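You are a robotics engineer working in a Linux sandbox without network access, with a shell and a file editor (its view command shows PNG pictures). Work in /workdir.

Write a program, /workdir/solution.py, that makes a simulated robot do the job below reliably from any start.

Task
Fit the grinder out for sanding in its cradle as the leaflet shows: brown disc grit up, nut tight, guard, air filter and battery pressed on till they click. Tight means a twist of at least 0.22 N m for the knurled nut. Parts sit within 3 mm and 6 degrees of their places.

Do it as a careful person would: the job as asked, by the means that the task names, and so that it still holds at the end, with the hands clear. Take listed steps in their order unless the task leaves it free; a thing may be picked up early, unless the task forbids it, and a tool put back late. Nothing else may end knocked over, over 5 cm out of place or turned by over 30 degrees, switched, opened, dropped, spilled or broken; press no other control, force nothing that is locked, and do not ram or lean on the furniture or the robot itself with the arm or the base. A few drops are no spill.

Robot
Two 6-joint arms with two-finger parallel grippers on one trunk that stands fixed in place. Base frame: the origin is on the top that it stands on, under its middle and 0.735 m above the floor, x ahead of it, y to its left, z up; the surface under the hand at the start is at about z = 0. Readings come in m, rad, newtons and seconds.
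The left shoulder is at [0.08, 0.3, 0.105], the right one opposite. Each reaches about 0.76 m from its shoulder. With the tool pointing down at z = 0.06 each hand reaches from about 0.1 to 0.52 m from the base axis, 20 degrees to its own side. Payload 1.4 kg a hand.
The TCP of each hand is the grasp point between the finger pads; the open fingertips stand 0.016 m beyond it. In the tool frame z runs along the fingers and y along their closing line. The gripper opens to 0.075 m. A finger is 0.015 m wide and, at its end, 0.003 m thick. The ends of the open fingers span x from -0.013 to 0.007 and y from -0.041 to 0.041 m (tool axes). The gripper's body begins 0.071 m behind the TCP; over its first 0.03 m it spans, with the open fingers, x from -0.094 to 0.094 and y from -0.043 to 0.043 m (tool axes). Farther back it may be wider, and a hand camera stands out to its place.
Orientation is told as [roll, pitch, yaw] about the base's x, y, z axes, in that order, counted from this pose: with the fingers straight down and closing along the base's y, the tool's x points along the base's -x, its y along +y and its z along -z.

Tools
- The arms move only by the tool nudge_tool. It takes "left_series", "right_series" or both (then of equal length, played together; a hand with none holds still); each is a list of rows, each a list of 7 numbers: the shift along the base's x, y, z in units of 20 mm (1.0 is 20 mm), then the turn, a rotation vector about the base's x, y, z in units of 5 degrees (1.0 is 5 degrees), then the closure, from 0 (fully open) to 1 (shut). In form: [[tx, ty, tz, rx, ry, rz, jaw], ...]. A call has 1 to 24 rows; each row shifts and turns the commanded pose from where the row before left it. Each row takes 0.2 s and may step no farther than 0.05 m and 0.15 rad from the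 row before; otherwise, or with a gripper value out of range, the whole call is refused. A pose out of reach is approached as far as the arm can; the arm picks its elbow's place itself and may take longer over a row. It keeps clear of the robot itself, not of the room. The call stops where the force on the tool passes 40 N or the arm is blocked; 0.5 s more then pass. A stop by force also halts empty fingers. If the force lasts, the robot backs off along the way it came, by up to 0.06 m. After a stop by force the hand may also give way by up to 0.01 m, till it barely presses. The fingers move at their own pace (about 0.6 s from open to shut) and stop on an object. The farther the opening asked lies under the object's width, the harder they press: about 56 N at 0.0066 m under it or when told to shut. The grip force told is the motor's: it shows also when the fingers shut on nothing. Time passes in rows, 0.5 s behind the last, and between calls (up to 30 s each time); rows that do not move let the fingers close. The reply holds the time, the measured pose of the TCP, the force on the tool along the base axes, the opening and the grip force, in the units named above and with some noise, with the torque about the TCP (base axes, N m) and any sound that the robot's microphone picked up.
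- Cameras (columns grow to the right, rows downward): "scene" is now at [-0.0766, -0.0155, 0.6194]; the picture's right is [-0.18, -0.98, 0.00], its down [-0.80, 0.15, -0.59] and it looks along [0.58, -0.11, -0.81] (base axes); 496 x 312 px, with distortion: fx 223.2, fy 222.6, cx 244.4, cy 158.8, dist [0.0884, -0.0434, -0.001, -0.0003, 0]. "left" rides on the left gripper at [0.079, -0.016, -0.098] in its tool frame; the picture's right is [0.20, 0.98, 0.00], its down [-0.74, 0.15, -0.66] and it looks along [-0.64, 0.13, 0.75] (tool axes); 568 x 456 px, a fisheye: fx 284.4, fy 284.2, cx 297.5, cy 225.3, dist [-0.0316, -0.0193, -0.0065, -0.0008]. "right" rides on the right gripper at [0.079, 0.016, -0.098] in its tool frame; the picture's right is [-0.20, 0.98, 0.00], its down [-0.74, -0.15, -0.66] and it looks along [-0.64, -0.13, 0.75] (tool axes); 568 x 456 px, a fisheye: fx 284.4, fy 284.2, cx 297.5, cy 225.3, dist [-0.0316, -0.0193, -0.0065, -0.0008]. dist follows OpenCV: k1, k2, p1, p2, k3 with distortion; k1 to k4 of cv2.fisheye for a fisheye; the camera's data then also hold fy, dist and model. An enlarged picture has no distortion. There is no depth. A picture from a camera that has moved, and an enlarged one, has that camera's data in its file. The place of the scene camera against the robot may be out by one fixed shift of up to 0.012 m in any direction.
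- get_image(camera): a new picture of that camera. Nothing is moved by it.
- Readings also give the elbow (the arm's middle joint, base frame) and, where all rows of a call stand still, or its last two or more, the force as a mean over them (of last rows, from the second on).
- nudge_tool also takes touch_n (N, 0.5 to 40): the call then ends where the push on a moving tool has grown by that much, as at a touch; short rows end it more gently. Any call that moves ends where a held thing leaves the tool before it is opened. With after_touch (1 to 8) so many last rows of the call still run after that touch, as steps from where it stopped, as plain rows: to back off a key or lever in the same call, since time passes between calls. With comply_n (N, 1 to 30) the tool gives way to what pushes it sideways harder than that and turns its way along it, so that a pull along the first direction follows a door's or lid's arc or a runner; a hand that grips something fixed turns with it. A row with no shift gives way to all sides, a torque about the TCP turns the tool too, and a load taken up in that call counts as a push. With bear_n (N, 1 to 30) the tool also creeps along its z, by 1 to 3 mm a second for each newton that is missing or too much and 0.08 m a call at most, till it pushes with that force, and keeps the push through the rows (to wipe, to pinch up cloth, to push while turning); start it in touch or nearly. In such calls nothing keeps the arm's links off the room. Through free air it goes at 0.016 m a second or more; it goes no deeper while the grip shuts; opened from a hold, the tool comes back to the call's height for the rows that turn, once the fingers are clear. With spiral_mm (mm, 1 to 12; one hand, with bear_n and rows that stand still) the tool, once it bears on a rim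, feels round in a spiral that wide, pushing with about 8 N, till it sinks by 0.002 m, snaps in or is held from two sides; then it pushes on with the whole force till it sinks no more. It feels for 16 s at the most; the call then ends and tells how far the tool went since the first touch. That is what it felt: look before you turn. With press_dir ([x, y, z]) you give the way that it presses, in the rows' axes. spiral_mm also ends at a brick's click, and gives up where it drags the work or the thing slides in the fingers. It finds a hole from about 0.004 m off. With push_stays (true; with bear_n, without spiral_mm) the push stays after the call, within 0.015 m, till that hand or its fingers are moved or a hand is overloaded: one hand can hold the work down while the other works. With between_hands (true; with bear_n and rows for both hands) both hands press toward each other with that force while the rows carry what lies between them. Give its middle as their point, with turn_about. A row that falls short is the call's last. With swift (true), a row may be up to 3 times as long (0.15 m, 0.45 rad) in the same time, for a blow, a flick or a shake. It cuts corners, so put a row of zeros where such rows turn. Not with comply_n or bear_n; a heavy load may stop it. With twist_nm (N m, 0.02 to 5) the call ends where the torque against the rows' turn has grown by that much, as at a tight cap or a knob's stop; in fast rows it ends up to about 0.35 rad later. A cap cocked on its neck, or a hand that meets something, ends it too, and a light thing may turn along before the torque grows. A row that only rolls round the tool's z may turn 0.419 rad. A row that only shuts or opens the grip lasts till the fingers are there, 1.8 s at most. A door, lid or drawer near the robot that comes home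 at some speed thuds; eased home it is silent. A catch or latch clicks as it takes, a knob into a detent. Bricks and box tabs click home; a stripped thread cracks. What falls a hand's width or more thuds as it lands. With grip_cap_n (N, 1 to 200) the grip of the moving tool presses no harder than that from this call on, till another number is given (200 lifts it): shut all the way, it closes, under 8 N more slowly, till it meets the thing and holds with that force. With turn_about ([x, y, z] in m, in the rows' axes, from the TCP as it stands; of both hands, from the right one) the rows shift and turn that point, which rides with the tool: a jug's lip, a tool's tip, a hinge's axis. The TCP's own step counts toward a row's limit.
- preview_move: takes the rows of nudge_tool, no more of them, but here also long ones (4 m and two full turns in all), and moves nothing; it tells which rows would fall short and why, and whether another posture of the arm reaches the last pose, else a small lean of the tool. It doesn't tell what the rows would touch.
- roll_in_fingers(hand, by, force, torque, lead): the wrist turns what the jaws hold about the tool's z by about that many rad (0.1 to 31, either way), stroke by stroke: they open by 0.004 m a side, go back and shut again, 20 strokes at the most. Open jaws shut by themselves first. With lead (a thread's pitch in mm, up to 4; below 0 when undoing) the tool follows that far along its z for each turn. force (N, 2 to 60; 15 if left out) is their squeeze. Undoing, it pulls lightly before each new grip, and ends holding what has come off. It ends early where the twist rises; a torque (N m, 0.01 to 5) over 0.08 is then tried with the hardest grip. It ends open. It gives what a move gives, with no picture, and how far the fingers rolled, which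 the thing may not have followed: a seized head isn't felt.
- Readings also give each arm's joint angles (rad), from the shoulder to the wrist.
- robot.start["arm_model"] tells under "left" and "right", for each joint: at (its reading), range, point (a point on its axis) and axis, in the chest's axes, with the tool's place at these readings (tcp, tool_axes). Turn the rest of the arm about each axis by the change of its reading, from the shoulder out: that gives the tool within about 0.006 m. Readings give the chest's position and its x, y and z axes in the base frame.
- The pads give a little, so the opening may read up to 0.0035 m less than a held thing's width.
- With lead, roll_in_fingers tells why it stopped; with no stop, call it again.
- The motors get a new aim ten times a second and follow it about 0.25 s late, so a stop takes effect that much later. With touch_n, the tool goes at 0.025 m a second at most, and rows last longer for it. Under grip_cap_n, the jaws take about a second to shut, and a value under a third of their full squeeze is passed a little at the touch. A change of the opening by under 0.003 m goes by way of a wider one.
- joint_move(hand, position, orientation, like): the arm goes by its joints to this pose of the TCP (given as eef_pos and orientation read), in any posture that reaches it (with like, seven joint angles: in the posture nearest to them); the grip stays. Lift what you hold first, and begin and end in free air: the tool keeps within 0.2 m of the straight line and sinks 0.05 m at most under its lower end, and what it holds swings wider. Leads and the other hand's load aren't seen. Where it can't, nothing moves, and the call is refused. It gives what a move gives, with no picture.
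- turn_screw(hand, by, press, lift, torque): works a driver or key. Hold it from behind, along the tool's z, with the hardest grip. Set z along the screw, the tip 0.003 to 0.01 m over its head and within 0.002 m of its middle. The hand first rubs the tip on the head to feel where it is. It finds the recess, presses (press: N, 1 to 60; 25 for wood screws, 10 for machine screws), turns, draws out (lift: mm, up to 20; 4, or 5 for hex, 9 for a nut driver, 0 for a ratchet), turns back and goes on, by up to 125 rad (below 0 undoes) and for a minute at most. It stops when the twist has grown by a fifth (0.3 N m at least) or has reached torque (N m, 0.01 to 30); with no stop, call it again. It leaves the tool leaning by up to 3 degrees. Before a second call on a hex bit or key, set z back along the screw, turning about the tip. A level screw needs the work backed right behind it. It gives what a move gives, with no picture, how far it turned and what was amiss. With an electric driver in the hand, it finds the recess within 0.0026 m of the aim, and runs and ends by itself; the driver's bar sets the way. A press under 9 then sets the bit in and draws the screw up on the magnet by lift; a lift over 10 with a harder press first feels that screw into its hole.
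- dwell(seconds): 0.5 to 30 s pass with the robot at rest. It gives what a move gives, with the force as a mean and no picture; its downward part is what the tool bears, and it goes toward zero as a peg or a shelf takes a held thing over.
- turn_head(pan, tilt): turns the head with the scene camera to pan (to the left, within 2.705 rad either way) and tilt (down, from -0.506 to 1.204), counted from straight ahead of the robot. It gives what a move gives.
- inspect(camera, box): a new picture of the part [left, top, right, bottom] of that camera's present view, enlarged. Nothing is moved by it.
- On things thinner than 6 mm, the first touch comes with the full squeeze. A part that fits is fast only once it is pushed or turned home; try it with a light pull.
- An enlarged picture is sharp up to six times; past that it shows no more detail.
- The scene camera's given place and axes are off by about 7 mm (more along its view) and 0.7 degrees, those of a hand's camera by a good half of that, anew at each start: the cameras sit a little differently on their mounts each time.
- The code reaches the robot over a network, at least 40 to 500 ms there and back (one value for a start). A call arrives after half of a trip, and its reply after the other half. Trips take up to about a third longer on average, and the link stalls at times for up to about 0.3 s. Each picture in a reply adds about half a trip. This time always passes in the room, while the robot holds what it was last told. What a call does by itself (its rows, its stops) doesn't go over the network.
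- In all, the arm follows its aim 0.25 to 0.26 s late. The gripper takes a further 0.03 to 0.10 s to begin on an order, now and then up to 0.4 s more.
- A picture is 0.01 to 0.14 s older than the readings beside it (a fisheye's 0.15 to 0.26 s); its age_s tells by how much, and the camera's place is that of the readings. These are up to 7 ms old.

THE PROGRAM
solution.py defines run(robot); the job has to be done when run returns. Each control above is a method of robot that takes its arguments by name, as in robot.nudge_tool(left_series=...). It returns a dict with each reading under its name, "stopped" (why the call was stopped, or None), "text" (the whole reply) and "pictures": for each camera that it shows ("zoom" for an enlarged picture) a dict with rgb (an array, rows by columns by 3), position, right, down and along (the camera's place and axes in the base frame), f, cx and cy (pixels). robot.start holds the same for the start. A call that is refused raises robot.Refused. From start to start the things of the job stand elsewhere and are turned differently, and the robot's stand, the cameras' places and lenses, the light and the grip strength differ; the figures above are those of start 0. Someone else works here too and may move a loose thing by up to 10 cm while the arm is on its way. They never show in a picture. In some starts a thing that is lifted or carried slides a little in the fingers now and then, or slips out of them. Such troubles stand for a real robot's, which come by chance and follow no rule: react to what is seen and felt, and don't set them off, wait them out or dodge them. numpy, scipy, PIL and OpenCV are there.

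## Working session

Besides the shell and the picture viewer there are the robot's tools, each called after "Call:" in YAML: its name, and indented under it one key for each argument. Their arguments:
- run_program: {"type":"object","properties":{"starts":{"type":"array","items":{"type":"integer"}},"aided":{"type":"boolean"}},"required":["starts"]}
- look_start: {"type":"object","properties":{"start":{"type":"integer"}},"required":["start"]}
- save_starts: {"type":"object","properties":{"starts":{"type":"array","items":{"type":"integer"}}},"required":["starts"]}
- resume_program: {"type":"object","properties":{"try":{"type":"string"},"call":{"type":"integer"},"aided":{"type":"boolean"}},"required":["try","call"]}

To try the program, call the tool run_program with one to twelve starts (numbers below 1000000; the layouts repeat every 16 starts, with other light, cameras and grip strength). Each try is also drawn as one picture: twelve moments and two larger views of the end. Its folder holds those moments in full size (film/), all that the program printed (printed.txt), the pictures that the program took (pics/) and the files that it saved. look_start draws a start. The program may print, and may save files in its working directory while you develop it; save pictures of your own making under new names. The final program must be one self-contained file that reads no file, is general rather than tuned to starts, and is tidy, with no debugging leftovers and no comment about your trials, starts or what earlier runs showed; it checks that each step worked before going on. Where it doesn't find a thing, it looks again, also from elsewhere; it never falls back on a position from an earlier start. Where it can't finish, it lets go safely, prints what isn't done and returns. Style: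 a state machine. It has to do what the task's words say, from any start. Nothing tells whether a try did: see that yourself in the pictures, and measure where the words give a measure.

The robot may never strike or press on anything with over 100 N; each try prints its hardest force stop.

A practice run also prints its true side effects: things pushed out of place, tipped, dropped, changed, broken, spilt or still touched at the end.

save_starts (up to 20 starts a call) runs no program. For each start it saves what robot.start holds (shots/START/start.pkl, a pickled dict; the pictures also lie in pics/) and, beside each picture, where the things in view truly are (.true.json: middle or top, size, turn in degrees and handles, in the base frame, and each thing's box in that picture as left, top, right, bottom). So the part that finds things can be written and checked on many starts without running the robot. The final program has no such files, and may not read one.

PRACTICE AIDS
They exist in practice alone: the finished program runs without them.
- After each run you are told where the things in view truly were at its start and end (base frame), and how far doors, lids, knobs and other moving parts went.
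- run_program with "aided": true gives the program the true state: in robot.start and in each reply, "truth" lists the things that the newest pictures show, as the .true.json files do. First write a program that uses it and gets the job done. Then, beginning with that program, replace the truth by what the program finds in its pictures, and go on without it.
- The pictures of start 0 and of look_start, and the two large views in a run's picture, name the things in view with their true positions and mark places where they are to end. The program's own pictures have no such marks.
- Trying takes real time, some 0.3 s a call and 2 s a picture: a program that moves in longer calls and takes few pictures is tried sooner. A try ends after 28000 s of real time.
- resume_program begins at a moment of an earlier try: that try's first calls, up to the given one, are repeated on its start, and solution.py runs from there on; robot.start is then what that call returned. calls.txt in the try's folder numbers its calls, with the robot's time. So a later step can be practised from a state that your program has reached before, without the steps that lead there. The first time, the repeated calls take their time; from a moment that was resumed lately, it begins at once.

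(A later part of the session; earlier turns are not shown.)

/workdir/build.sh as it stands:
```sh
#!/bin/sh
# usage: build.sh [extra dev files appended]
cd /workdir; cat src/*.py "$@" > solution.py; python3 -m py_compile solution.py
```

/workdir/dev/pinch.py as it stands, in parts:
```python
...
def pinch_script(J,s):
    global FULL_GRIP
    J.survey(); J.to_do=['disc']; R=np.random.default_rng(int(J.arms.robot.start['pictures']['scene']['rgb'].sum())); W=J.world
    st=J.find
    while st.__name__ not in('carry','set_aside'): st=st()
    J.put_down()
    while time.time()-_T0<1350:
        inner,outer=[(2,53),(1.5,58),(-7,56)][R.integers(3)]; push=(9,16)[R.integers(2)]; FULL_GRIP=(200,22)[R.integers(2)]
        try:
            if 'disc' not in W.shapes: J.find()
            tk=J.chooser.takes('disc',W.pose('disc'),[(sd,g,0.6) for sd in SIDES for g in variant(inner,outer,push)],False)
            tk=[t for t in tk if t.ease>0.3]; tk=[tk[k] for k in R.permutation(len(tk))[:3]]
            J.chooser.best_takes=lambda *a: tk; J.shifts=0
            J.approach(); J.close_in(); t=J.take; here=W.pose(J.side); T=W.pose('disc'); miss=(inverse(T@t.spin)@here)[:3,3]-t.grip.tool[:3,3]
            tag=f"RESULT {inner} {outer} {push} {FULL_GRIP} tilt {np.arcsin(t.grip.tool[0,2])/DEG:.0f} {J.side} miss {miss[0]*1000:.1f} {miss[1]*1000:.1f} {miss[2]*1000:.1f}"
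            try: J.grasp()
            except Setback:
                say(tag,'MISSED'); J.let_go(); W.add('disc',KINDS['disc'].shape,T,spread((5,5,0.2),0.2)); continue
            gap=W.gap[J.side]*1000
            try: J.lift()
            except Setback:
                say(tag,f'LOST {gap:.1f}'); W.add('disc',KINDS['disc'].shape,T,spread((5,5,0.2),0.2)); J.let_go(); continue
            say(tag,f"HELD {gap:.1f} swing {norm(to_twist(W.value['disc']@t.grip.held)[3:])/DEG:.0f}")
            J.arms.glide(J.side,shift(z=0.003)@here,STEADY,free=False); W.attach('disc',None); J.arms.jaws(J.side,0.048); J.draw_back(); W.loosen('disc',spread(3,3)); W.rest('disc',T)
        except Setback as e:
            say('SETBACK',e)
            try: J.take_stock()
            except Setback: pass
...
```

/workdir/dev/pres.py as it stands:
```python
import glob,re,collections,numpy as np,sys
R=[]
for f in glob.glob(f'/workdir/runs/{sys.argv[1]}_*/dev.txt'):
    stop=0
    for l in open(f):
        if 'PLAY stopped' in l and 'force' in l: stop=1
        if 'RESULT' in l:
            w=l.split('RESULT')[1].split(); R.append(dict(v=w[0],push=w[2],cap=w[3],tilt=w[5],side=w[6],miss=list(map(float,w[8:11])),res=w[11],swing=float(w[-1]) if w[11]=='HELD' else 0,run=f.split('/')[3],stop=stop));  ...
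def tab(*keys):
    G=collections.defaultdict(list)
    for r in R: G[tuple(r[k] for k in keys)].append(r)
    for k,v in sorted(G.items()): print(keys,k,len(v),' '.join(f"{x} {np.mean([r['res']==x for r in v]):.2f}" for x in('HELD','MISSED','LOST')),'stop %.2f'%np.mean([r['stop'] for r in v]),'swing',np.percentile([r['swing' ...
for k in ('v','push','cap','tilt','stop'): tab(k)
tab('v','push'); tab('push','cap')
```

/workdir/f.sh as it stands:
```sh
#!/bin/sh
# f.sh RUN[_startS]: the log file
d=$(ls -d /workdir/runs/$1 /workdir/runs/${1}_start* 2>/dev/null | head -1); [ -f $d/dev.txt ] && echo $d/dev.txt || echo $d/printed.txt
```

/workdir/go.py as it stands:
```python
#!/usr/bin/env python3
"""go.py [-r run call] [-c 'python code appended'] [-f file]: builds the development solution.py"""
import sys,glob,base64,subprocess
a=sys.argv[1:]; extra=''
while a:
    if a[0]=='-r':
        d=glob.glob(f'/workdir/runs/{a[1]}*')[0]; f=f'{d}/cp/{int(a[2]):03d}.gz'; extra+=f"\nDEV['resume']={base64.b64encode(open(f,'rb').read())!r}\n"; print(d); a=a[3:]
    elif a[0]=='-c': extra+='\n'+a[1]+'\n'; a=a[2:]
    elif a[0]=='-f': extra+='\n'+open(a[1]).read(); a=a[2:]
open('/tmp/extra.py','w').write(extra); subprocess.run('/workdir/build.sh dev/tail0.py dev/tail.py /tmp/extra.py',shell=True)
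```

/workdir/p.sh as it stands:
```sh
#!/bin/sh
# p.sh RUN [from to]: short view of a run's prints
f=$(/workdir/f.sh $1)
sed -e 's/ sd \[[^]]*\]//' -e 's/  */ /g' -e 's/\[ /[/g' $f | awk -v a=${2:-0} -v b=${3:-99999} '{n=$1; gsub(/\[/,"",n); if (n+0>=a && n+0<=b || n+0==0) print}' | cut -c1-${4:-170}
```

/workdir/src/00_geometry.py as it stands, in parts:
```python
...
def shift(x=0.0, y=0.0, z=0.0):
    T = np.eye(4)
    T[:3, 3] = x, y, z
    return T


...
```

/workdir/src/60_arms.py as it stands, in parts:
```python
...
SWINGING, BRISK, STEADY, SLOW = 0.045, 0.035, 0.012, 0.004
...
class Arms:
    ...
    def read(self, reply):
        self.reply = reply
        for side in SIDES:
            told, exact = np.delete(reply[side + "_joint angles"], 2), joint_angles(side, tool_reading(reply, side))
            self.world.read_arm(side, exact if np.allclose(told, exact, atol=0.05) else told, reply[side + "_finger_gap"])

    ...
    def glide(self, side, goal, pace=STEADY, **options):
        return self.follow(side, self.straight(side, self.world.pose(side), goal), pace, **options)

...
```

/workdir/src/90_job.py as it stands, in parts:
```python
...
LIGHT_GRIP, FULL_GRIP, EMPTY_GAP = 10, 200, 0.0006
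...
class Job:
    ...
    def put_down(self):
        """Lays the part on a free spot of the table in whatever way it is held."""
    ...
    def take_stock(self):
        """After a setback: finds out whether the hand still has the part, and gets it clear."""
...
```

```bash
cd /workdir && cat >> dev/pres.py <<'E'
for run in sorted({r['run'] for r in R}): print(run,' '.join(r['side'][0]+r['res'][0] for r in R if r['run']==run and r['v']!='-7'))
for x in('HELD','MISSED','LOST'):
    m=np.array([r['miss'] for r in R if r['res']==x and r['v']!='-7']); print(x,m.mean(0).round(1),m.std(0).round(1))
E
python3 dev/pres.py 046 | tail -14; ./p.sh 046_start2 40 130 170 | grep -v "about\|^\[0" | head -50
```

```text
046_start0 rM lH lH lL lH lH lH lL lL lL lH lL lH lL lM lL lM lM rL rH rL rH rL rH rM rH rL rL rM rH rM rM
046_start1 lL lM lM lH lM lL lH lL lL lL lM lL lM lL lH lH lL lM rH lH lH rH lH lL lH lL lH lL
046_start10 lH lM lM lH lM rM lM lM lM rH lM rM lM lM lM lM lM
046_start12 lH lH lM lH lM lL lH lL lL lL lM lL lL lM lL lM lM lM lM rM rM
046_start14 lH lL lM lM rM lL lH lM lH lH lH lH lH lL lL
046_start15 rL rM rL lM rL lH rL lL lM lM lM lH lH lH lL lM lL lH lH lH lL lH rM rL rM lM
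046_start2 lH lM lM lL lM lL lH lH lL lL lM lM lM lL lM lM lM lL lL lM lL lM lH lL lH lL lL lH lL lM lM lM lM lM
046_start3 rH lH lH rH rL rM rM rH rL
046_start4 lL lL rM lL lL lL lM rL rL lH lH lH rM lL lM lL lL
046_start5 rL lM lM lL rH lM lM lH lL lM lM lM lL lM lM rH lL lH lM lM rH rM rH rH rM rM rM rM
046_start6 lH lM lM lH lM lL lH lH lL lH lL lL lL lL lM lM lM lH lM lL lH lM lM lH lH lL lH lH lH lL lH lM lM lH lL lL
HELD [0.4 0.2 0.1] [1.3 0.9 0.8]
MISSED [-0.3 -0.2  1.3] [2.4 1.2 4. ]
LOST [ 0.4 -0.   0.2] [0.9 0.8 0.5]
[45 133s] observe left disc q0.86 n104 d [-1.2 2.3 -2. ] [-0.5 0. 0.2]
[48 141s] track left disc q0.86 n104 d [-0.1 -0.1 -0.2] [0. -0. 0.]
[50 145s] track left disc q0.86 n104 d [0.1 1.4 -1.7] [-0.1 0.1 0.1]
[51 146s] settle miss [1.3 0.4 -1.2]
[52 149s] take left shift 0.47 miss [-1.7 -0.8 -0.6]
[54 152s] RESULT -7 56 16 200 tilt 32 left miss 1.2 0.8 -1.4 MISSED
[59 163s] track left disc q0.86 n104 d [-0. -0.1 -0.1] [0. -0. -0.]
[61 167s] track left disc q0.86 n104 d [0.4 0.7 -1. ] [-0.1 0. 0. ]
[62 169s] settle miss [0.1 -0.1 0.5]
[63 171s] take left shift 0.47 miss [-1.2 0.3 -1.1]
[66 177s] PLAY stopped in row 5 (left hand): the held thing left the tool; the commanded pose is now the measured one ['stopped in row 5 (left hand): the held thing left 
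[66 177s] MISS 44 pace 0.012 free True held disc F 2
[66 177s] RESULT -7 56 9 22 tilt 39 left miss 0.2 -0.3 -1.6 LOST 42.7
[69 181s] renewed {'hand': 'left', 'position': [0.12569999999999998, -0.12349999999999992, 0.054799999999999904], 'orientation': [-0.01700000000000057, -0.764999999999999
[71 185s] track left disc q0.86 n104 d [0. -0.1 -0.1] [0.1 -0. -0. ]
[73 188s] track left disc q0.86 n104 d [-0.5 1.4 -0.9] [-0.1 -0. 0.1]
[74 190s] settle miss [-0.8 -0.3 -2.8]
[75 192s] settle miss [-0.4 -0.2 0.6]
[76 194s] take left shift 0.49 miss [-1.6 -0.3 0.7]
[77 194s] PLAY None ["left hand out of reach, approached as far as the arm can: row 4 (row 4: the arm would meet the robot's body; short by 0.006 m and 0.017 rad)"]
[79 198s] MISS 45 pace 0.012 free True held disc F 3
[80 201s] track left disc q0.82 n100 d [-3.7 -2.1 -0.8] [0. -1.6 -0.4]
[80 201s] RESULT 1.5 58 9 22 tilt 32 left miss 1.7 0.3 -0.3 HELD 42.6 swing 2
[83 207s] MISS 28 pace 0.004 free False held None F 4
[84 208s] renewed {'hand': 'left', 'position': [0.10170000000000004, -0.12489999999999991, 0.0426], 'orientation': [-0.09099999999999997, -0.548, -2.55], 'like': [1.35352
[85 210s] MISS 11 pace 0.012 free True held None F 3
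[87 213s] track left disc q0.86 n104 d [-0.2 0.1 -0.2] [-0. -0. 0.]
[89 217s] track left disc q0.86 n102 d [2.6 0.8 -0.1] [-0.1 0.1 0.2]
[90 219s] settle miss [-0.1 -0.8 -0.7]
[91 221s] take left shift 0.49 miss [-0.8 0.1 -0.5]
[93 224s] RESULT 1.5 58 9 200 tilt 32 left miss 0.4 -0.1 -0.9 MISSED
[97 231s] track left disc q0.86 n104 d [-0.1 0. -0.1] [-0. -0. -0.]
[99 234s] track left disc q0.86 n102 d [2.7 1.5 0.5] [-0.2 -0. 0.3]
[100 236s] settle miss [-1.3 3.3 -3. ]
[101 238s] settle miss [-0.7 -1.7 2.9]
[102 239s] settle miss [0.5 -1.2 0.9]
[103 242s] take left shift 0.49 miss [0. -0.3 -0.9]
[105 247s] RESULT 2 53 16 22 tilt 32 left miss -0.5 0.3 -0.8 MISSED
[109 256s] track left disc q0.87 n104 d [-0.1 -0. -0.1] [0. -0. -0.]
[111 259s] track left disc q0.86 n101 d [2.9 0.3 -1.7] [0.2 0.2 0.3]
[112 261s] settle miss [-1.6 -0.2 1.2]
[113 262s] settle miss [0.3 0.8 -0.4]
[114 264s] take left shift 0.46 miss [-1.5 1. 0.7]
[115 265s] PLAY None ["left hand out of reach, approached as far as the arm can: row 3 (row 3: the arm would meet the robot's body; short by 0.008 m and 0.017 rad)"]
[117 267s] PLAY stopped in row 5 (left hand): the held thing left the tool; the commanded pose is now the measured one ['stopped in row 5 (left hand): the held thing left
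[117 267s] MISS 51 pace 0.012 free True held disc F 2
[117 267s] RESULT 2 53 16 22 tilt 32 left miss 1.7 -1.0 -0.2 LOST 42.5
[120 271s] renewed {'hand': 'left', 'position': [0.10470000000000008, -0.13549999999999995, 0.0644000000000001], 'orientation': [0.0040000000000000036, -0.575999999999999
[122 275s] track left disc q0.86 n104 d [-0.1 -0. -0.1] [-0. 0. -0.]
[124 278s] track left disc q0.86 n104 d [0.3 -0.3 0.7] [-0.1 -0. 0. ]
```

```bash
cd /workdir && python3 - <<'E'
s=open('dev/pinch.py').read()
s=s.replace("inner,outer=[(2,53),(1.5,58),(-7,56)][R.integers(3)]; push=(9,16)[R.integers(2)]; FULL_GRIP=(200,22)[R.integers(2)]","inner,outer=1.5,57; FULL_GRIP=('4','7','12','22>5','p42','p41')[R.integers(6)]; push=(3,7)[R.integers(2)]")
s=s.replace("    while time.time()-_T0<1350:","""    j0=J.arms.jaws
    def jaws(side,opening,**o):
        c=o.get('grip_cap_n')
        if not isinstance(c,str): return j0(side,opening,**o)
        if c[0]=='p': return j0(side,float(c[1:])/1000,grip_cap_n=200)
        for x in c.split('>'): j0(side,0.0,grip_cap_n=float(x))
    J.arms.jaws=jaws
    while time.time()-_T0<1150:""")
s=s.replace("""    while st.__name__ not in('carry','set_aside'): st=st()
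    J.put_down()""","""    try:
        while st.__name__ not in('carry','set_aside'): st=st()
        J.put_down()
    except Setback: J.take_stock()""")
s=s.replace("J.arms.glide(J.side,shift(z=0.003)@here,STEADY,free=False)","T0=globals().setdefault('_home',T); J.arms.glide(J.side,shift(*np.clip((T0-T)[:2,3],-0.015,0.015),0.003)@here,STEADY,free=False)")
s=s.replace("J.arms.jaws(J.side,0.048)","J.arms.jaws(J.side,0.048,grip_cap_n=200)")
open('dev/pinch.py','w').write(s)
E
./go.py -f dev/pinch.py
```

```text
(no output)
```

Call:
run_program:
  starts: [0,1,2,4,5,6,10,12,14,15]
  aided: true

```text
start 0: the program ran to its end; ended at 1120 s after 518 calls; force stops 1, the hardest at 40 N; side effects: none; picture: runs/047_start0/film.png
truly, at the start (base frame, m): steel flange middle [0.204, 0.011, 0.004], turned 80.0 degrees; red backing pad middle [0.28, 0.14, 0.069], turned -90.0 degrees; brown sanding disc middle [0.42, 0.14, 0.061], turned -90.0 degrees; black guard middle [0.282, -0.467, 0.027], turned 73.0 degrees; knurled nut middle [0.416, 0.071, 0.007], turned -121.0 degrees; orange air filter middle [0.123, -0.175, 0.022], turned 45.0 degrees; battery pack middle [0.272, -0.17, 0.05], turned -176.0 degrees; blue sanding disc middle [0.36, 0.27, 0.061], turned -90.0 degrees; cordless grinder middle [0.411, -0.106, 0.096], turned -90.0 degrees; torch middle [0.67, 0.34, 0.022], turned -102.0 degrees; leaflet middle [0.66, -0.058, 0.133], turned -89.0 degrees; lid middle [0.67, -0.57, 0.153], turned -80.0 degrees; penetrating oil can middle [0.67, -0.57, 0.081], turned -80.0 degrees
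truly, at the end (base frame, m): steel flange middle [0.204, 0.011, 0.004], turned 80.0 degrees; red backing pad middle [0.281, 0.14, 0.069], turned -90.0 degrees; brown sanding disc middle [0.197, 0.159, 0.001], turned -140.0 degrees; knurled nut middle [0.416, 0.071, 0.007], turned -121.0 degrees; orange air filter middle [0.123, -0.175, 0.022], turned 45.0 degrees; battery pack middle [0.272, -0.17, 0.05], turned -176.0 degrees; blue sanding disc middle [0.36, 0.27, 0.061], turned -90.0 degrees; cordless grinder middle [0.411, -0.106, 0.096], turned -90.0 degrees

start 1: the program ran to its end; ended at 978 s after 390 calls; force stops 0; side effects: none; picture: runs/047_start1/film.png
truly, at the start (base frame, m): steel flange middle [0.276, 0.173, 0.004], turned 78.0 degrees; red backing pad middle [0.28, 0.24, 0.069], turned -90.0 degrees; brown sanding disc middle [0.42, 0.24, 0.061], turned -90.0 degrees; black guard middle [0.193, -0.317, 0.027], turned -173.0 degrees; knurled nut middle [0.316, -0.274, 0.007], turned 83.0 degrees; orange air filter middle [0.197, -0.071, 0.022], turned 14.0 degrees; battery pack middle [0.512, -0.333, 0.05], turned 126.0 degrees; blue sanding disc middle [0.36, 0.37, 0.061], turned -90.0 degrees; cordless grinder middle [0.411, -0.006, 0.096], turned -90.0 degrees; torch middle [0.67, 0.44, 0.022], turned -102.0 degrees; leaflet middle [0.631, 0.068, 0.133], turned -94.0 degrees; lid middle [0.67, -0.47, 0.153], turned -80.0 degrees; penetrating oil can middle [0.67, -0.47, 0.081], turned -80.0 degrees
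truly, at the end (base frame, m): steel flange middle [0.276, 0.173, 0.004], turned 78.0 degrees; red backing pad middle [0.28, 0.24, 0.069], turned -90.0 degrees; brown sanding disc middle [0.181, 0.082, 0.05], turned 118.0 degrees; black guard middle [0.193, -0.317, 0.027], turned -173.0 degrees; knurled nut middle [0.316, -0.274, 0.007], turned 83.0 degrees; orange air filter middle [0.197, -0.071, 0.022], turned 14.0 degrees; battery pack middle [0.512, -0.333, 0.05], turned 126.0 degrees; blue sanding disc middle [0.36, 0.37, 0.061], turned -90.0 degrees

start 2: the program ran to its end; ended at 1124 s after 481 calls; force stops 0; side effects: none; picture: runs/047_start2/film.png
truly, at the start (base frame, m): steel flange middle [0.266, -0.083, 0.004], turned -161.0 degrees; red backing pad middle [0.28, 0.24, 0.069], turned -90.0 degrees; brown sanding disc middle [0.42, 0.24, 0.061], turned -90.0 degrees; black guard middle [0.259, -0.251, 0.027], turned -76.0 degrees; knurled nut middle [0.465, 0.019, 0.007], turned 35.0 degrees; orange air filter middle [0.257, 0.081, 0.022], turned 110.0 degrees; battery pack middle [0.512, -0.233, 0.05], turned 68.0 degrees; blue sanding disc middle [0.36, 0.37, 0.061], turned -90.0 degrees; cordless grinder middle [0.411, -0.006, 0.096], turned -90.0 degrees; torch middle [0.67, 0.44, 0.022], turned -102.0 degrees; lid middle [0.67, -0.47, 0.153], turned -80.0 degrees; penetrating oil can middle [0.67, -0.47, 0.081], turned -80.0 degrees; leaflet middle [0.636, 0.059, 0.133], turned -85.0 degrees
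truly, at the end (base frame, m): steel flange middle [0.266, -0.083, 0.004], turned -161.0 degrees; red backing pad middle [0.28, 0.24, 0.069], turned -90.0 degrees; brown sanding disc middle [0.086, -0.126, 0.001], turned 49.0 degrees; black guard middle [0.259, -0.251, 0.027], turned -76.0 degrees; knurled nut middle [0.465, 0.019, 0.007], turned 35.0 degrees; orange air filter middle [0.257, 0.081, 0.022], turned 110.0 degrees; battery pack middle [0.512, -0.233, 0.05], turned 68.0 degrees; cordless grinder middle [0.411, -0.006, 0.096], turned -90.0 degrees; lid middle [0.67, -0.47, 0.153], turned -80.0 degrees

start 4: the program ran to its end; ended at 1059 s after 507 calls; force stops 0; side effects: none; picture: runs/047_start4/film.png
truly, at the start (base frame, m): steel flange middle [0.266, 0.071, 0.004], turned -172.0 degrees; red backing pad middle [0.28, 0.24, 0.069], turned -90.0 degrees; brown sanding disc middle [0.42, 0.24, 0.061], turned -90.0 degrees; black guard middle [0.118, -0.108, 0.027], turned 0.0 degrees; knurled nut middle [0.312, -0.285, 0.007], turned 119.0 degrees; orange air filter middle [0.536, -0.317, 0.022], turned -178.0 degrees; battery pack middle [0.418, -0.188, 0.05], turned -3.0 degrees; blue sanding disc middle [0.36, 0.37, 0.061], turned -90.0 degrees; cordless grinder middle [0.411, -0.006, 0.096], turned -90.0 degrees; torch middle [0.67, 0.44, 0.022], turned -102.0 degrees; lid middle [0.67, -0.47, 0.153], turned -80.0 degrees; penetrating oil can middle [0.67, -0.47, 0.081], turned -80.0 degrees; leaflet middle [0.625, 0.035, 0.133], turned -95.0 degrees
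truly, at the end (base frame, m): steel flange middle [0.266, 0.071, 0.004], turned -172.0 degrees; red backing pad middle [0.28, 0.24, 0.069], turned -90.0 degrees; brown sanding disc middle [0.491, 0.233, 0.005], turned -101.0 degrees; black guard middle [0.118, -0.108, 0.027], turned 0.0 degrees; knurled nut middle [0.312, -0.285, 0.007], turned 119.0 degrees; orange air filter middle [0.536, -0.317, 0.022], turned -178.0 degrees; battery pack middle [0.418, -0.188, 0.05], turned -3.0 degrees; blue sanding disc middle [0.36, 0.37, 0.061], turned -90.0 degrees; torch middle [0.67, 0.44, 0.022], turned -102.0 degrees; cordless grinder middle [0.411, -0.006, 0.096], turned -90.0 degrees; leaflet middle [0.626, 0.034, 0.133], turned -95.0 degrees; lid middle [0.67, -0.47, 0.153], turned -80.0 degrees; penetrating oil can middle [0.67, -0.47, 0.081], turned -80.0 degrees

start 5: the program ran to its end; ended at 1134 s after 463 calls; force stops 1, the hardest at 40 N; side effects: none; picture: runs/047_start5/film.png
truly, at the start (base frame, m): steel flange middle [0.274, 0.01, 0.004], turned -48.0 degrees; red backing pad middle [0.28, 0.24, 0.069], turned -90.0 degrees; brown sanding disc middle [0.42, 0.24, 0.061], turned -90.0 degrees; black guard middle [0.418, -0.328, 0.027], turned 77.0 degrees; knurled nut middle [0.196, -0.077, 0.007], turned 147.0 degrees; orange air filter middle [0.22, 0.15, 0.022], turned 92.0 degrees; battery pack middle [0.409, -0.198, 0.05], turned 64.0 degrees; blue sanding disc middle [0.36, 0.37, 0.061], turned -90.0 degrees; cordless grinder middle [0.411, -0.006, 0.096], turned -90.0 degrees; torch middle [0.67, 0.44, 0.022], turned -102.0 degrees; lid middle [0.67, -0.47, 0.153], turned -80.0 degrees; penetrating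 oil can middle [0.67, -0.47, 0.081], turned -80.0 degrees; leaflet middle [0.631, -0.026, 0.133], turned -91.0 degrees
truly, at the end (base frame, m): steel flange middle [0.274, 0.01, 0.004], turned -48.0 degrees; red backing pad middle [0.28, 0.24, 0.069], turned -90.0 degrees; brown sanding disc middle [0.225, -0.191, 0.001], turned -161.0 degrees; black guard middle [0.418, -0.328, 0.027], turned 77.0 degrees; knurled nut middle [0.196, -0.077, 0.007], turned 147.0 degrees; orange air filter middle [0.22, 0.15, 0.022], turned 92.0 degrees; battery pack middle [0.409, -0.198, 0.05], turned 64.0 degrees; cordless grinder middle [0.411, -0.006, 0.096], turned -90.0 degrees; blue sanding disc middle [0.36, 0.37, 0.061], turned -90.0 degrees; leaflet middle [0.631, -0.026, 0.133], turned -91.0 degrees

start 6: the program ran to its end; ended at 1065 s after 575 calls; force stops 0; side effects: none; picture: runs/047_start6/film.png
truly, at the start (base frame, m): steel flange middle [0.082, 0.124, 0.004], turned -48.0 degrees; red backing pad middle [0.28, 0.24, 0.069], turned -90.0 degrees; brown sanding disc middle [0.42, 0.24, 0.061], turned -90.0 degrees; black guard middle [0.346, -0.379, 0.027], turned -16.0 degrees; knurled nut middle [0.271, -0.128, 0.007], turned -115.0 degrees; orange air filter middle [0.212, 0.032, 0.022], turned -35.0 degrees; battery pack middle [0.472, -0.26, 0.05], turned -13.0 degrees; blue sanding disc middle [0.36, 0.37, 0.061], turned -90.0 degrees; cordless grinder middle [0.411, -0.006, 0.096], turned -90.0 degrees; torch middle [0.67, 0.44, 0.022], turned -102.0 degrees; lid middle [0.67, -0.47, 0.153], turned -80.0 degrees; penetrating oil can middle [0.67, -0.47, 0.081], turned -80.0 degrees; leaflet middle [0.639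, 0.017, 0.133], turned -83.0 degrees
truly, at the end (base frame, m): steel flange middle [0.082, 0.124, 0.004], turned -48.0 degrees; brown sanding disc middle [0.117, -0.201, 0.001], turned 12.0 degrees; black guard middle [0.346, -0.379, 0.027], turned -16.0 degrees; knurled nut middle [0.271, -0.128, 0.007], turned -115.0 degrees; orange air filter middle [0.212, 0.032, 0.022], turned -35.0 degrees; battery pack middle [0.472, -0.26, 0.05], turned -13.0 degrees; cordless grinder middle [0.411, -0.006, 0.096], turned -90.0 degrees; lid middle [0.67, -0.47, 0.153], turned -80.0 degrees; penetrating oil can middle [0.67, -0.47, 0.081], turned -80.0 degrees

start 10: the program ran to its end; ended at 1207 s after 470 calls; force stops 0; side effects: none; picture: runs/047_start10/film.png
truly, at the start (base frame, m): steel flange middle [0.16, 0.165, 0.004], turned -163.0 degrees; red backing pad middle [0.28, 0.34, 0.069], turned -90.0 degrees; brown sanding disc middle [0.42, 0.34, 0.061], turned -90.0 degrees; black guard middle [0.084, -0.142, 0.027], turned -138.0 degrees; knurled nut middle [0.453, 0.198, 0.007], turned 120.0 degrees; orange air filter middle [0.262, -0.087, 0.022], turned -127.0 degrees; battery pack middle [0.43, -0.123, 0.05], turned 140.0 degrees; blue sanding disc middle [0.36, 0.47, 0.061], turned -90.0 degrees; cordless grinder middle [0.411, 0.094, 0.096], turned -90.0 degrees; lid middle [0.67, -0.37, 0.153], turned -80.0 degrees; penetrating oil can middle [0.67, -0.37, 0.081], turned -80.0 degrees; torch middle [0.67, 0.54, 0.022], turned -102.0 degrees; leaflet middle [0.643, 0.0, 0.133], turned -89.0 degrees
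truly, at the end (base frame, m): steel flange middle [0.16, 0.165, 0.004], turned -163.0 degrees; red backing pad middle [0.28, 0.34, 0.069], turned -90.0 degrees; brown sanding disc middle [0.287, -0.211, 0.001], turned -170.0 degrees; black guard middle [0.084, -0.142, 0.027], turned -138.0 degrees; orange air filter middle [0.262, -0.087, 0.022], turned -127.0 degrees; battery pack middle [0.43, -0.123, 0.05], turned 140.0 degrees; blue sanding disc middle [0.36, 0.47, 0.061], turned -90.0 degrees; cordless grinder middle [0.411, 0.094, 0.096], turned -90.0 degrees; penetrating oil can middle [0.67, -0.37, 0.081], turned -80.0 degrees; lid middle [0.67, -0.37, 0.153], turned -80.0 degrees; leaflet middle [0.643, 0.0, 0.133], turned -89.0 degrees

start 12: the program ran to its end; ended at 1106 s after 481 calls; force stops 0; side effects: none; picture: runs/047_start12/film.png
truly, at the start (base frame, m): steel flange middle [0.097, 0.07, 0.004], turned -26.0 degrees; red backing pad middle [0.28, 0.24, 0.069], turned -90.0 degrees; brown sanding disc middle [0.42, 0.24, 0.061], turned -90.0 degrees; black guard middle [0.28, -0.272, 0.027], turned 137.0 degrees; knurled nut middle [0.272, -0.019, 0.007], turned 124.0 degrees; orange air filter middle [0.417, -0.274, 0.022], turned -17.0 degrees; battery pack middle [0.503, -0.194, 0.05], turned -141.0 degrees; blue sanding disc middle [0.36, 0.37, 0.061], turned -90.0 degrees; cordless grinder middle [0.411, -0.006, 0.096], turned -90.0 degrees; torch middle [0.67, 0.44, 0.022], turned -102.0 degrees; lid middle [0.67, -0.47, 0.153], turned -80.0 degrees; penetrating oil can middle [0.67, -0.47, 0.081], turned -80.0 degrees; leaflet middle [0.658, -0.048, 0.133], turned -89.0 degrees
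truly, at the end (base frame, m): steel flange middle [0.097, 0.07, 0.004], turned -26.0 degrees; red backing pad middle [0.28, 0.24, 0.069], turned -90.0 degrees; brown sanding disc middle [0.191, -0.159, 0.001], turned 19.0 degrees; black guard middle [0.28, -0.272, 0.027], turned 137.0 degrees; knurled nut middle [0.272, -0.019, 0.007], turned 124.0 degrees; orange air filter middle [0.417, -0.274, 0.022], turned -17.0 degrees; battery pack middle [0.503, -0.194, 0.05], turned -141.0 degrees; cordless grinder middle [0.411, -0.006, 0.096], turned -90.0 degrees; lid middle [0.67, -0.47, 0.153], turned -80.0 degrees; penetrating oil can middle [0.67, -0.47, 0.081], turned -80.0 degrees; leaflet middle [0.658, -0.048, 0.133], turned -89.0 degrees

start 14: the program ran to its end; ended at 1258 s after 476 calls; force stops 0; side effects: none; picture: runs/047_start14/film.png
truly, at the start (base frame, m): steel flange middle [0.327, 0.106, 0.004], turned 154.0 degrees; red backing pad middle [0.28, 0.04, 0.069], turned -90.0 degrees; brown sanding disc middle [0.42, 0.04, 0.061], turned -90.0 degrees; black guard middle [0.12, -0.499, 0.027], turned -108.0 degrees; knurled nut middle [0.308, -0.49, 0.007], turned -45.0 degrees; orange air filter middle [0.172, -0.166, 0.022], turned -70.0 degrees; battery pack middle [0.491, -0.495, 0.05], turned 96.0 degrees; blue sanding disc middle [0.36, 0.17, 0.061], turned -90.0 degrees; torch middle [0.67, 0.24, 0.022], turned -102.0 degrees
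truly, at the end (base frame, m): steel flange middle [0.327, 0.106, 0.004], turned 154.0 degrees; red backing pad middle [0.28, 0.04, 0.069], turned -90.0 degrees; brown sanding disc middle [0.194, 0.15, 0.001], turned -130.0 degrees; black guard middle [0.12, -0.499, 0.027], turned -108.0 degrees; knurled nut middle [0.308, -0.49, 0.007], turned -45.0 degrees; orange air filter middle [0.172, -0.166, 0.022], turned -70.0 degrees; battery pack middle [0.491, -0.495, 0.05], turned 96.0 degrees; blue sanding disc middle [0.36, 0.17, 0.061], turned -90.0 degrees; cordless grinder middle [0.41, -0.207, 0.096], turned -90.0 degrees

start 15: the program ran to its end; ended at 1176 s after 509 calls; force stops 0; side effects: none; picture: runs/047_start15/film.png
truly, at the start (base frame, m): steel flange middle [0.202, -0.085, 0.004], turned -5.0 degrees; red backing pad middle [0.28, 0.04, 0.069], turned -90.0 degrees; brown sanding disc middle [0.42, 0.04, 0.061], turned -90.0 degrees; black guard middle [0.154, -0.553, 0.027], turned -124.0 degrees; knurled nut middle [0.315, -0.44, 0.007], turned 158.0 degrees; orange air filter middle [0.173, -0.379, 0.022], turned 148.0 degrees; battery pack middle [0.434, -0.576, 0.05], turned -59.0 degrees; blue sanding disc middle [0.36, 0.17, 0.061], turned -90.0 degrees; torch middle [0.67, 0.24, 0.022], turned -102.0 degrees
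truly, at the end (base frame, m): steel flange middle [0.202, -0.085, 0.004], turned -5.0 degrees; red backing pad middle [0.28, 0.04, 0.069], turned -90.0 degrees; brown sanding disc middle [0.236, -0.22, 0.001], turned -124.0 degrees; black guard middle [0.154, -0.553, 0.027], turned -124.0 degrees; knurled nut middle [0.315, -0.44, 0.007], turned 158.0 degrees; orange air filter middle [0.173, -0.379, 0.022], turned 148.0 degrees; battery pack middle [0.434, -0.576, 0.05], turned -59.0 degrees; cordless grinder middle [0.411, -0.206, 0.096], turned -90.0 degrees; leaflet middle [0.638, -0.282, 0.133], turned -96.0 degrees; lid middle [0.67, -0.67, 0.153], turned -80.0 degrees
```

```bash
cd /workdir && python3 dev/pres.py 047 2>&1 | tail -80
```

```text
('v',) ('1.5',) 271 HELD 0.37 MISSED 0.13 LOST 0.50 stop 0.01 swing 2.0
('push',) ('3',) 145 HELD 0.34 MISSED 0.21 LOST 0.45 stop 0.00 swing 2.0
('push',) ('7',) 126 HELD 0.39 MISSED 0.05 LOST 0.56 stop 0.02 swing 2.0
('cap',) ('12',) 48 HELD 0.31 MISSED 0.10 LOST 0.58 stop 0.00 swing 2.0
('cap',) ('22>5',) 54 HELD 0.24 MISSED 0.41 LOST 0.35 stop 0.00 swing 2.0
('cap',) ('4',) 50 HELD 0.04 MISSED 0.14 LOST 0.82 stop 0.00 swing 0.0
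('cap',) ('7',) 40 HELD 0.20 MISSED 0.05 LOST 0.75 stop 0.00 swing 1.1000000000000014
('cap',) ('p41',) 44 HELD 0.66 MISSED 0.00 LOST 0.34 stop 0.05 swing 2.0
('cap',) ('p42',) 35 HELD 0.91 MISSED 0.00 LOST 0.09 stop 0.00 swing 3.0
('tilt',) ('-32',) 11 HELD 0.27 MISSED 0.09 LOST 0.64 stop 0.00 swing 1.0
('tilt',) ('32',) 187 HELD 0.37 MISSED 0.12 LOST 0.50 stop 0.01 swing 2.0
('tilt',) ('39',) 70 HELD 0.34 MISSED 0.17 LOST 0.49 stop 0.01 swing 2.0
('tilt',) ('46',) 3 HELD 0.67 MISSED 0.00 LOST 0.33 stop 0.00 swing 1.8
('stop',) (0,) 269 HELD 0.36 MISSED 0.13 LOST 0.50 stop 0.00 swing 2.0
('stop',) (1,) 2 HELD 0.50 MISSED 0.00 LOST 0.50 stop 1.00 swing 0.9
('v', 'push') ('1.5', '3') 145 HELD 0.34 MISSED 0.21 LOST 0.45 stop 0.00 swing 2.0
('v', 'push') ('1.5', '7') 126 HELD 0.39 MISSED 0.05 LOST 0.56 stop 0.02 swing 2.0
('push', 'cap') ('3', '12') 27 HELD 0.19 MISSED 0.15 LOST 0.67 stop 0.00 swing 1.0
('push', 'cap') ('3', '22>5') 29 HELD 0.21 MISSED 0.62 LOST 0.17 stop 0.00 swing 1.1999999999999993
('push', 'cap') ('3', '4') 25 HELD 0.00 MISSED 0.24 LOST 0.76 stop 0.00 swing 0.0
('push', 'cap') ('3', '7') 20 HELD 0.35 MISSED 0.10 LOST 0.55 stop 0.00 swing 2.0
('push', 'cap') ('3', 'p41') 27 HELD 0.67 MISSED 0.00 LOST 0.33 stop 0.00 swing 2.0
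('push', 'cap') ('3', 'p42') 17 HELD 0.82 MISSED 0.00 LOST 0.18 stop 0.00 swing 3.0
('push', 'cap') ('7', '12') 21 HELD 0.48 MISSED 0.05 LOST 0.48 stop 0.00 swing 3.0
('push', 'cap') ('7', '22>5') 25 HELD 0.28 MISSED 0.16 LOST 0.56 stop 0.00 swing 2.6000000000000014
('push', 'cap') ('7', '4') 25 HELD 0.08 MISSED 0.04 LOST 0.88 stop 0.00 swing 0.0
('push', 'cap') ('7', '7') 20 HELD 0.05 MISSED 0.00 LOST 0.95 stop 0.00 swing 0.0
('push', 'cap') ('7', 'p41') 17 HELD 0.65 MISSED 0.00 LOST 0.35 stop 0.12 swing 2.0
('push', 'cap') ('7', 'p42') 18 HELD 1.00 MISSED 0.00 LOST 0.00 stop 0.00 swing 3.0
047_start0 rH rL rL rL rL rL rL rH rL rH rH rL rL rH rH rL rH rH rH rL rL rH rM rH rL rH rL rH rL rL rM rL rH rH rM rL
047_start10 rL lM rH rH rH rH lH rL rL lL rL rH lL lM rL lM rH rH rL lL rM rH rL rL rL rL rL rL rL
047_start12 lM lM lH lL lM lL lL lH lL lL lL lH lL lL lL lH lH lM lM lL lM lL lM lH lL lL lL lL lL lL lL lL lL lL lM
047_start14 lL lL rH lL rH lL rL lH rL lH lH lH rH rL lL lH lH lH lL lL lL
047_start15 lH lH lH rH rL rL rL lM rL rH lM lH lL lL lH lL lM lH lH lM lL lM lH lL lH lH lL lL lH lL lL lH
047_start2 lH lL lH lL lH lL lH lM lH lL lM lH lL lL lH lL lM lL lH lL rL lH lH lH lH lH lH lH lH rL lH lM
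047_start4 lL lH lL lH lL lL lH lL lL lH lH lL lM lH lL lL lH lH lH lL lL lL lH lL lH lH lH lH
047_start5 lL rH lH rH rL rL lL rL rL rH lL rL rL lL lM lL lL lL lL lL lL lM lH lH lH lH rH
047_start6 lL lL lL lL lH lL lL lL lH lL lM lL lL lL lM lH lH lH lL lL lM lM lL lL lM lL lL lM lM lM lM
HELD [ 0.4 -0.2  0.1] [1.1 1.2 1.1]
MISSED [-1.7 -0.3 -3.1] [4.4 1.  7.1]
LOST [-0.1 -0.2 -0.5] [2.1 1.  3.1]
```

```bash
cd /workdir && cat dev/pinch.py && cat dev/pres.py && cat build.sh && wc -l src/*.py
```

```text
def variant(inner,outer,push):
    grips=[replace(side_grip((0,(inner+outer)/2,0),0,tilt,45,outer-inner,0.25),in_hole=True,push=push) for tilt in (-32,32,39,46)]
    return grips+turned_over(grips,0.5)
def pinch_script(J,s):
    global FULL_GRIP
    J.survey(); J.to_do=['disc']; R=np.random.default_rng(int(J.arms.robot.start['pictures']['scene']['rgb'].sum())); W=J.world
    st=J.find
    try:
        while st.__name__ not in('carry','set_aside'): st=st()
        J.put_down()
    except Setback: J.take_stock()
    j0=J.arms.jaws
    def jaws(side,opening,**o):
        c=o.get('grip_cap_n')
        if not isinstance(c,str): return j0(side,opening,**o)
        if c[0]=='p': return j0(side,float(c[1:])/1000,grip_cap_n=200)
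        for x in c.split('>'): j0(side,0.0,grip_cap_n=float(x))
    J.arms.jaws=jaws
    while time.time()-_T0<1150:
        inner,outer=1.5,57; FULL_GRIP=('4','7','12','22>5','p42','p41')[R.integers(6)]; push=(3,7)[R.integers(2)]
        try:
            if 'disc' not in W.shapes: J.find()
            tk=J.chooser.takes('disc',W.pose('disc'),[(sd,g,0.6) for sd in SIDES for g in variant(inner,outer,push)],False)
            tk=[t for t in tk if t.ease>0.3]; tk=[tk[k] for k in R.permutation(len(tk))[:3]]
            J.chooser.best_takes=lambda *a: tk; J.shifts=0
            J.approach(); J.close_in(); t=J.take; here=W.pose(J.side); T=W.pose('disc'); miss=(inverse(T@t.spin)@here)[:3,3]-t.grip.tool[:3,3]
            tag=f"RESULT {inner} {outer} {push} {FULL_GRIP} tilt {np.arcsin(t.grip.tool[0,2])/DEG:.0f} {J.side} miss {miss[0]*1000:.1f} {miss[1]*1000:.1f} {miss[2]*1000:.1f}"
            try: J.grasp()
            except Setback:
                say(tag,'MISSED'); J.let_go(); W.add('disc',KINDS['disc'].shape,T,spread((5,5,0.2),0.2)); continue
            gap=W.gap[J.side]*1000
            try: J.lift()
            except Setback:
                say(tag,f'LOST {gap:.1f}'); W.add('disc',KINDS['disc'].shape,T,spread((5,5,0.2),0.2)); J.let_go(); continue
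            say(tag,f"HELD {gap:.1f} swing {norm(to_twist(W.value['disc']@t.grip.held)[3:])/DEG:.0f}")
            T0=globals().setdefault('_home',T); J.arms.glide(J.side,shift(*np.clip((T0-T)[:2,3],-0.015,0.015),0.003)@here,STEADY,free=False); W.attach('disc',None); J.arms.jaws(J.side,0.048,grip_cap_n=200); J.draw_back(); W.loosen('disc',spread(3,3)); W.rest('disc',T)
        except Setback as e:
            say('SETBACK',e)
            try: J.take_stock()
            except Setback: pass
DEV['script']=pinch_script
import glob,re,collections,numpy as np,sys
R=[]
for f in glob.glob(f'/workdir/runs/{sys.argv[1]}_*/dev.txt'):
    stop=0
    for l in open(f):
        if 'PLAY stopped' in l and 'force' in l: stop=1
        if 'RESULT' in l:
            w=l.split('RESULT')[1].split(); R.append(dict(v=w[0],push=w[2],cap=w[3],tilt=w[5],side=w[6],miss=list(map(float,w[8:11])),res=w[11],swing=float(w[-1]) if w[11]=='HELD' else 0,run=f.split('/')[3],stop=stop)); stop=0
def tab(*keys):
    G=collections.defaultdict(list)
    for r in R: G[tuple(r[k] for k in keys)].append(r)
    for k,v in sorted(G.items()): print(keys,k,len(v),' '.join(f"{x} {np.mean([r['res']==x for r in v]):.2f}" for x in('HELD','MISSED','LOST')),'stop %.2f'%np.mean([r['stop'] for r in v]),'swing',np.percentile([r['swing'] for r in v],90))
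for k in ('v','push','cap','tilt','stop'): tab(k)
tab('v','push'); tab('push','cap')
for run in sorted({r['run'] for r in R}): print(run,' '.join(r['side'][0]+r['res'][0] for r in R if r['run']==run and r['v']!='-7'))
for x in('HELD','MISSED','LOST'):
    m=np.array([r['miss'] for r in R if r['res']==x and r['v']!='-7']); print(x,m.mean(0).round(1),m.std(0).round(1))
#!/bin/sh
# usage: build.sh [extra dev files appended]
cd /workdir; cat src/*.py "$@" > solution.py; python3 -m py_compile solution.py
    99 src/00_geometry.py
    81 src/10_kinematics.py
   377 src/20_shapes.py
   190 src/30_vision.py
   221 src/40_world.py
   189 src/50_planner.py
   168 src/60_arms.py
   390 src/70_eyes.py
   382 src/80_parts.py
   650 src/90_job.py
  2747 total
```

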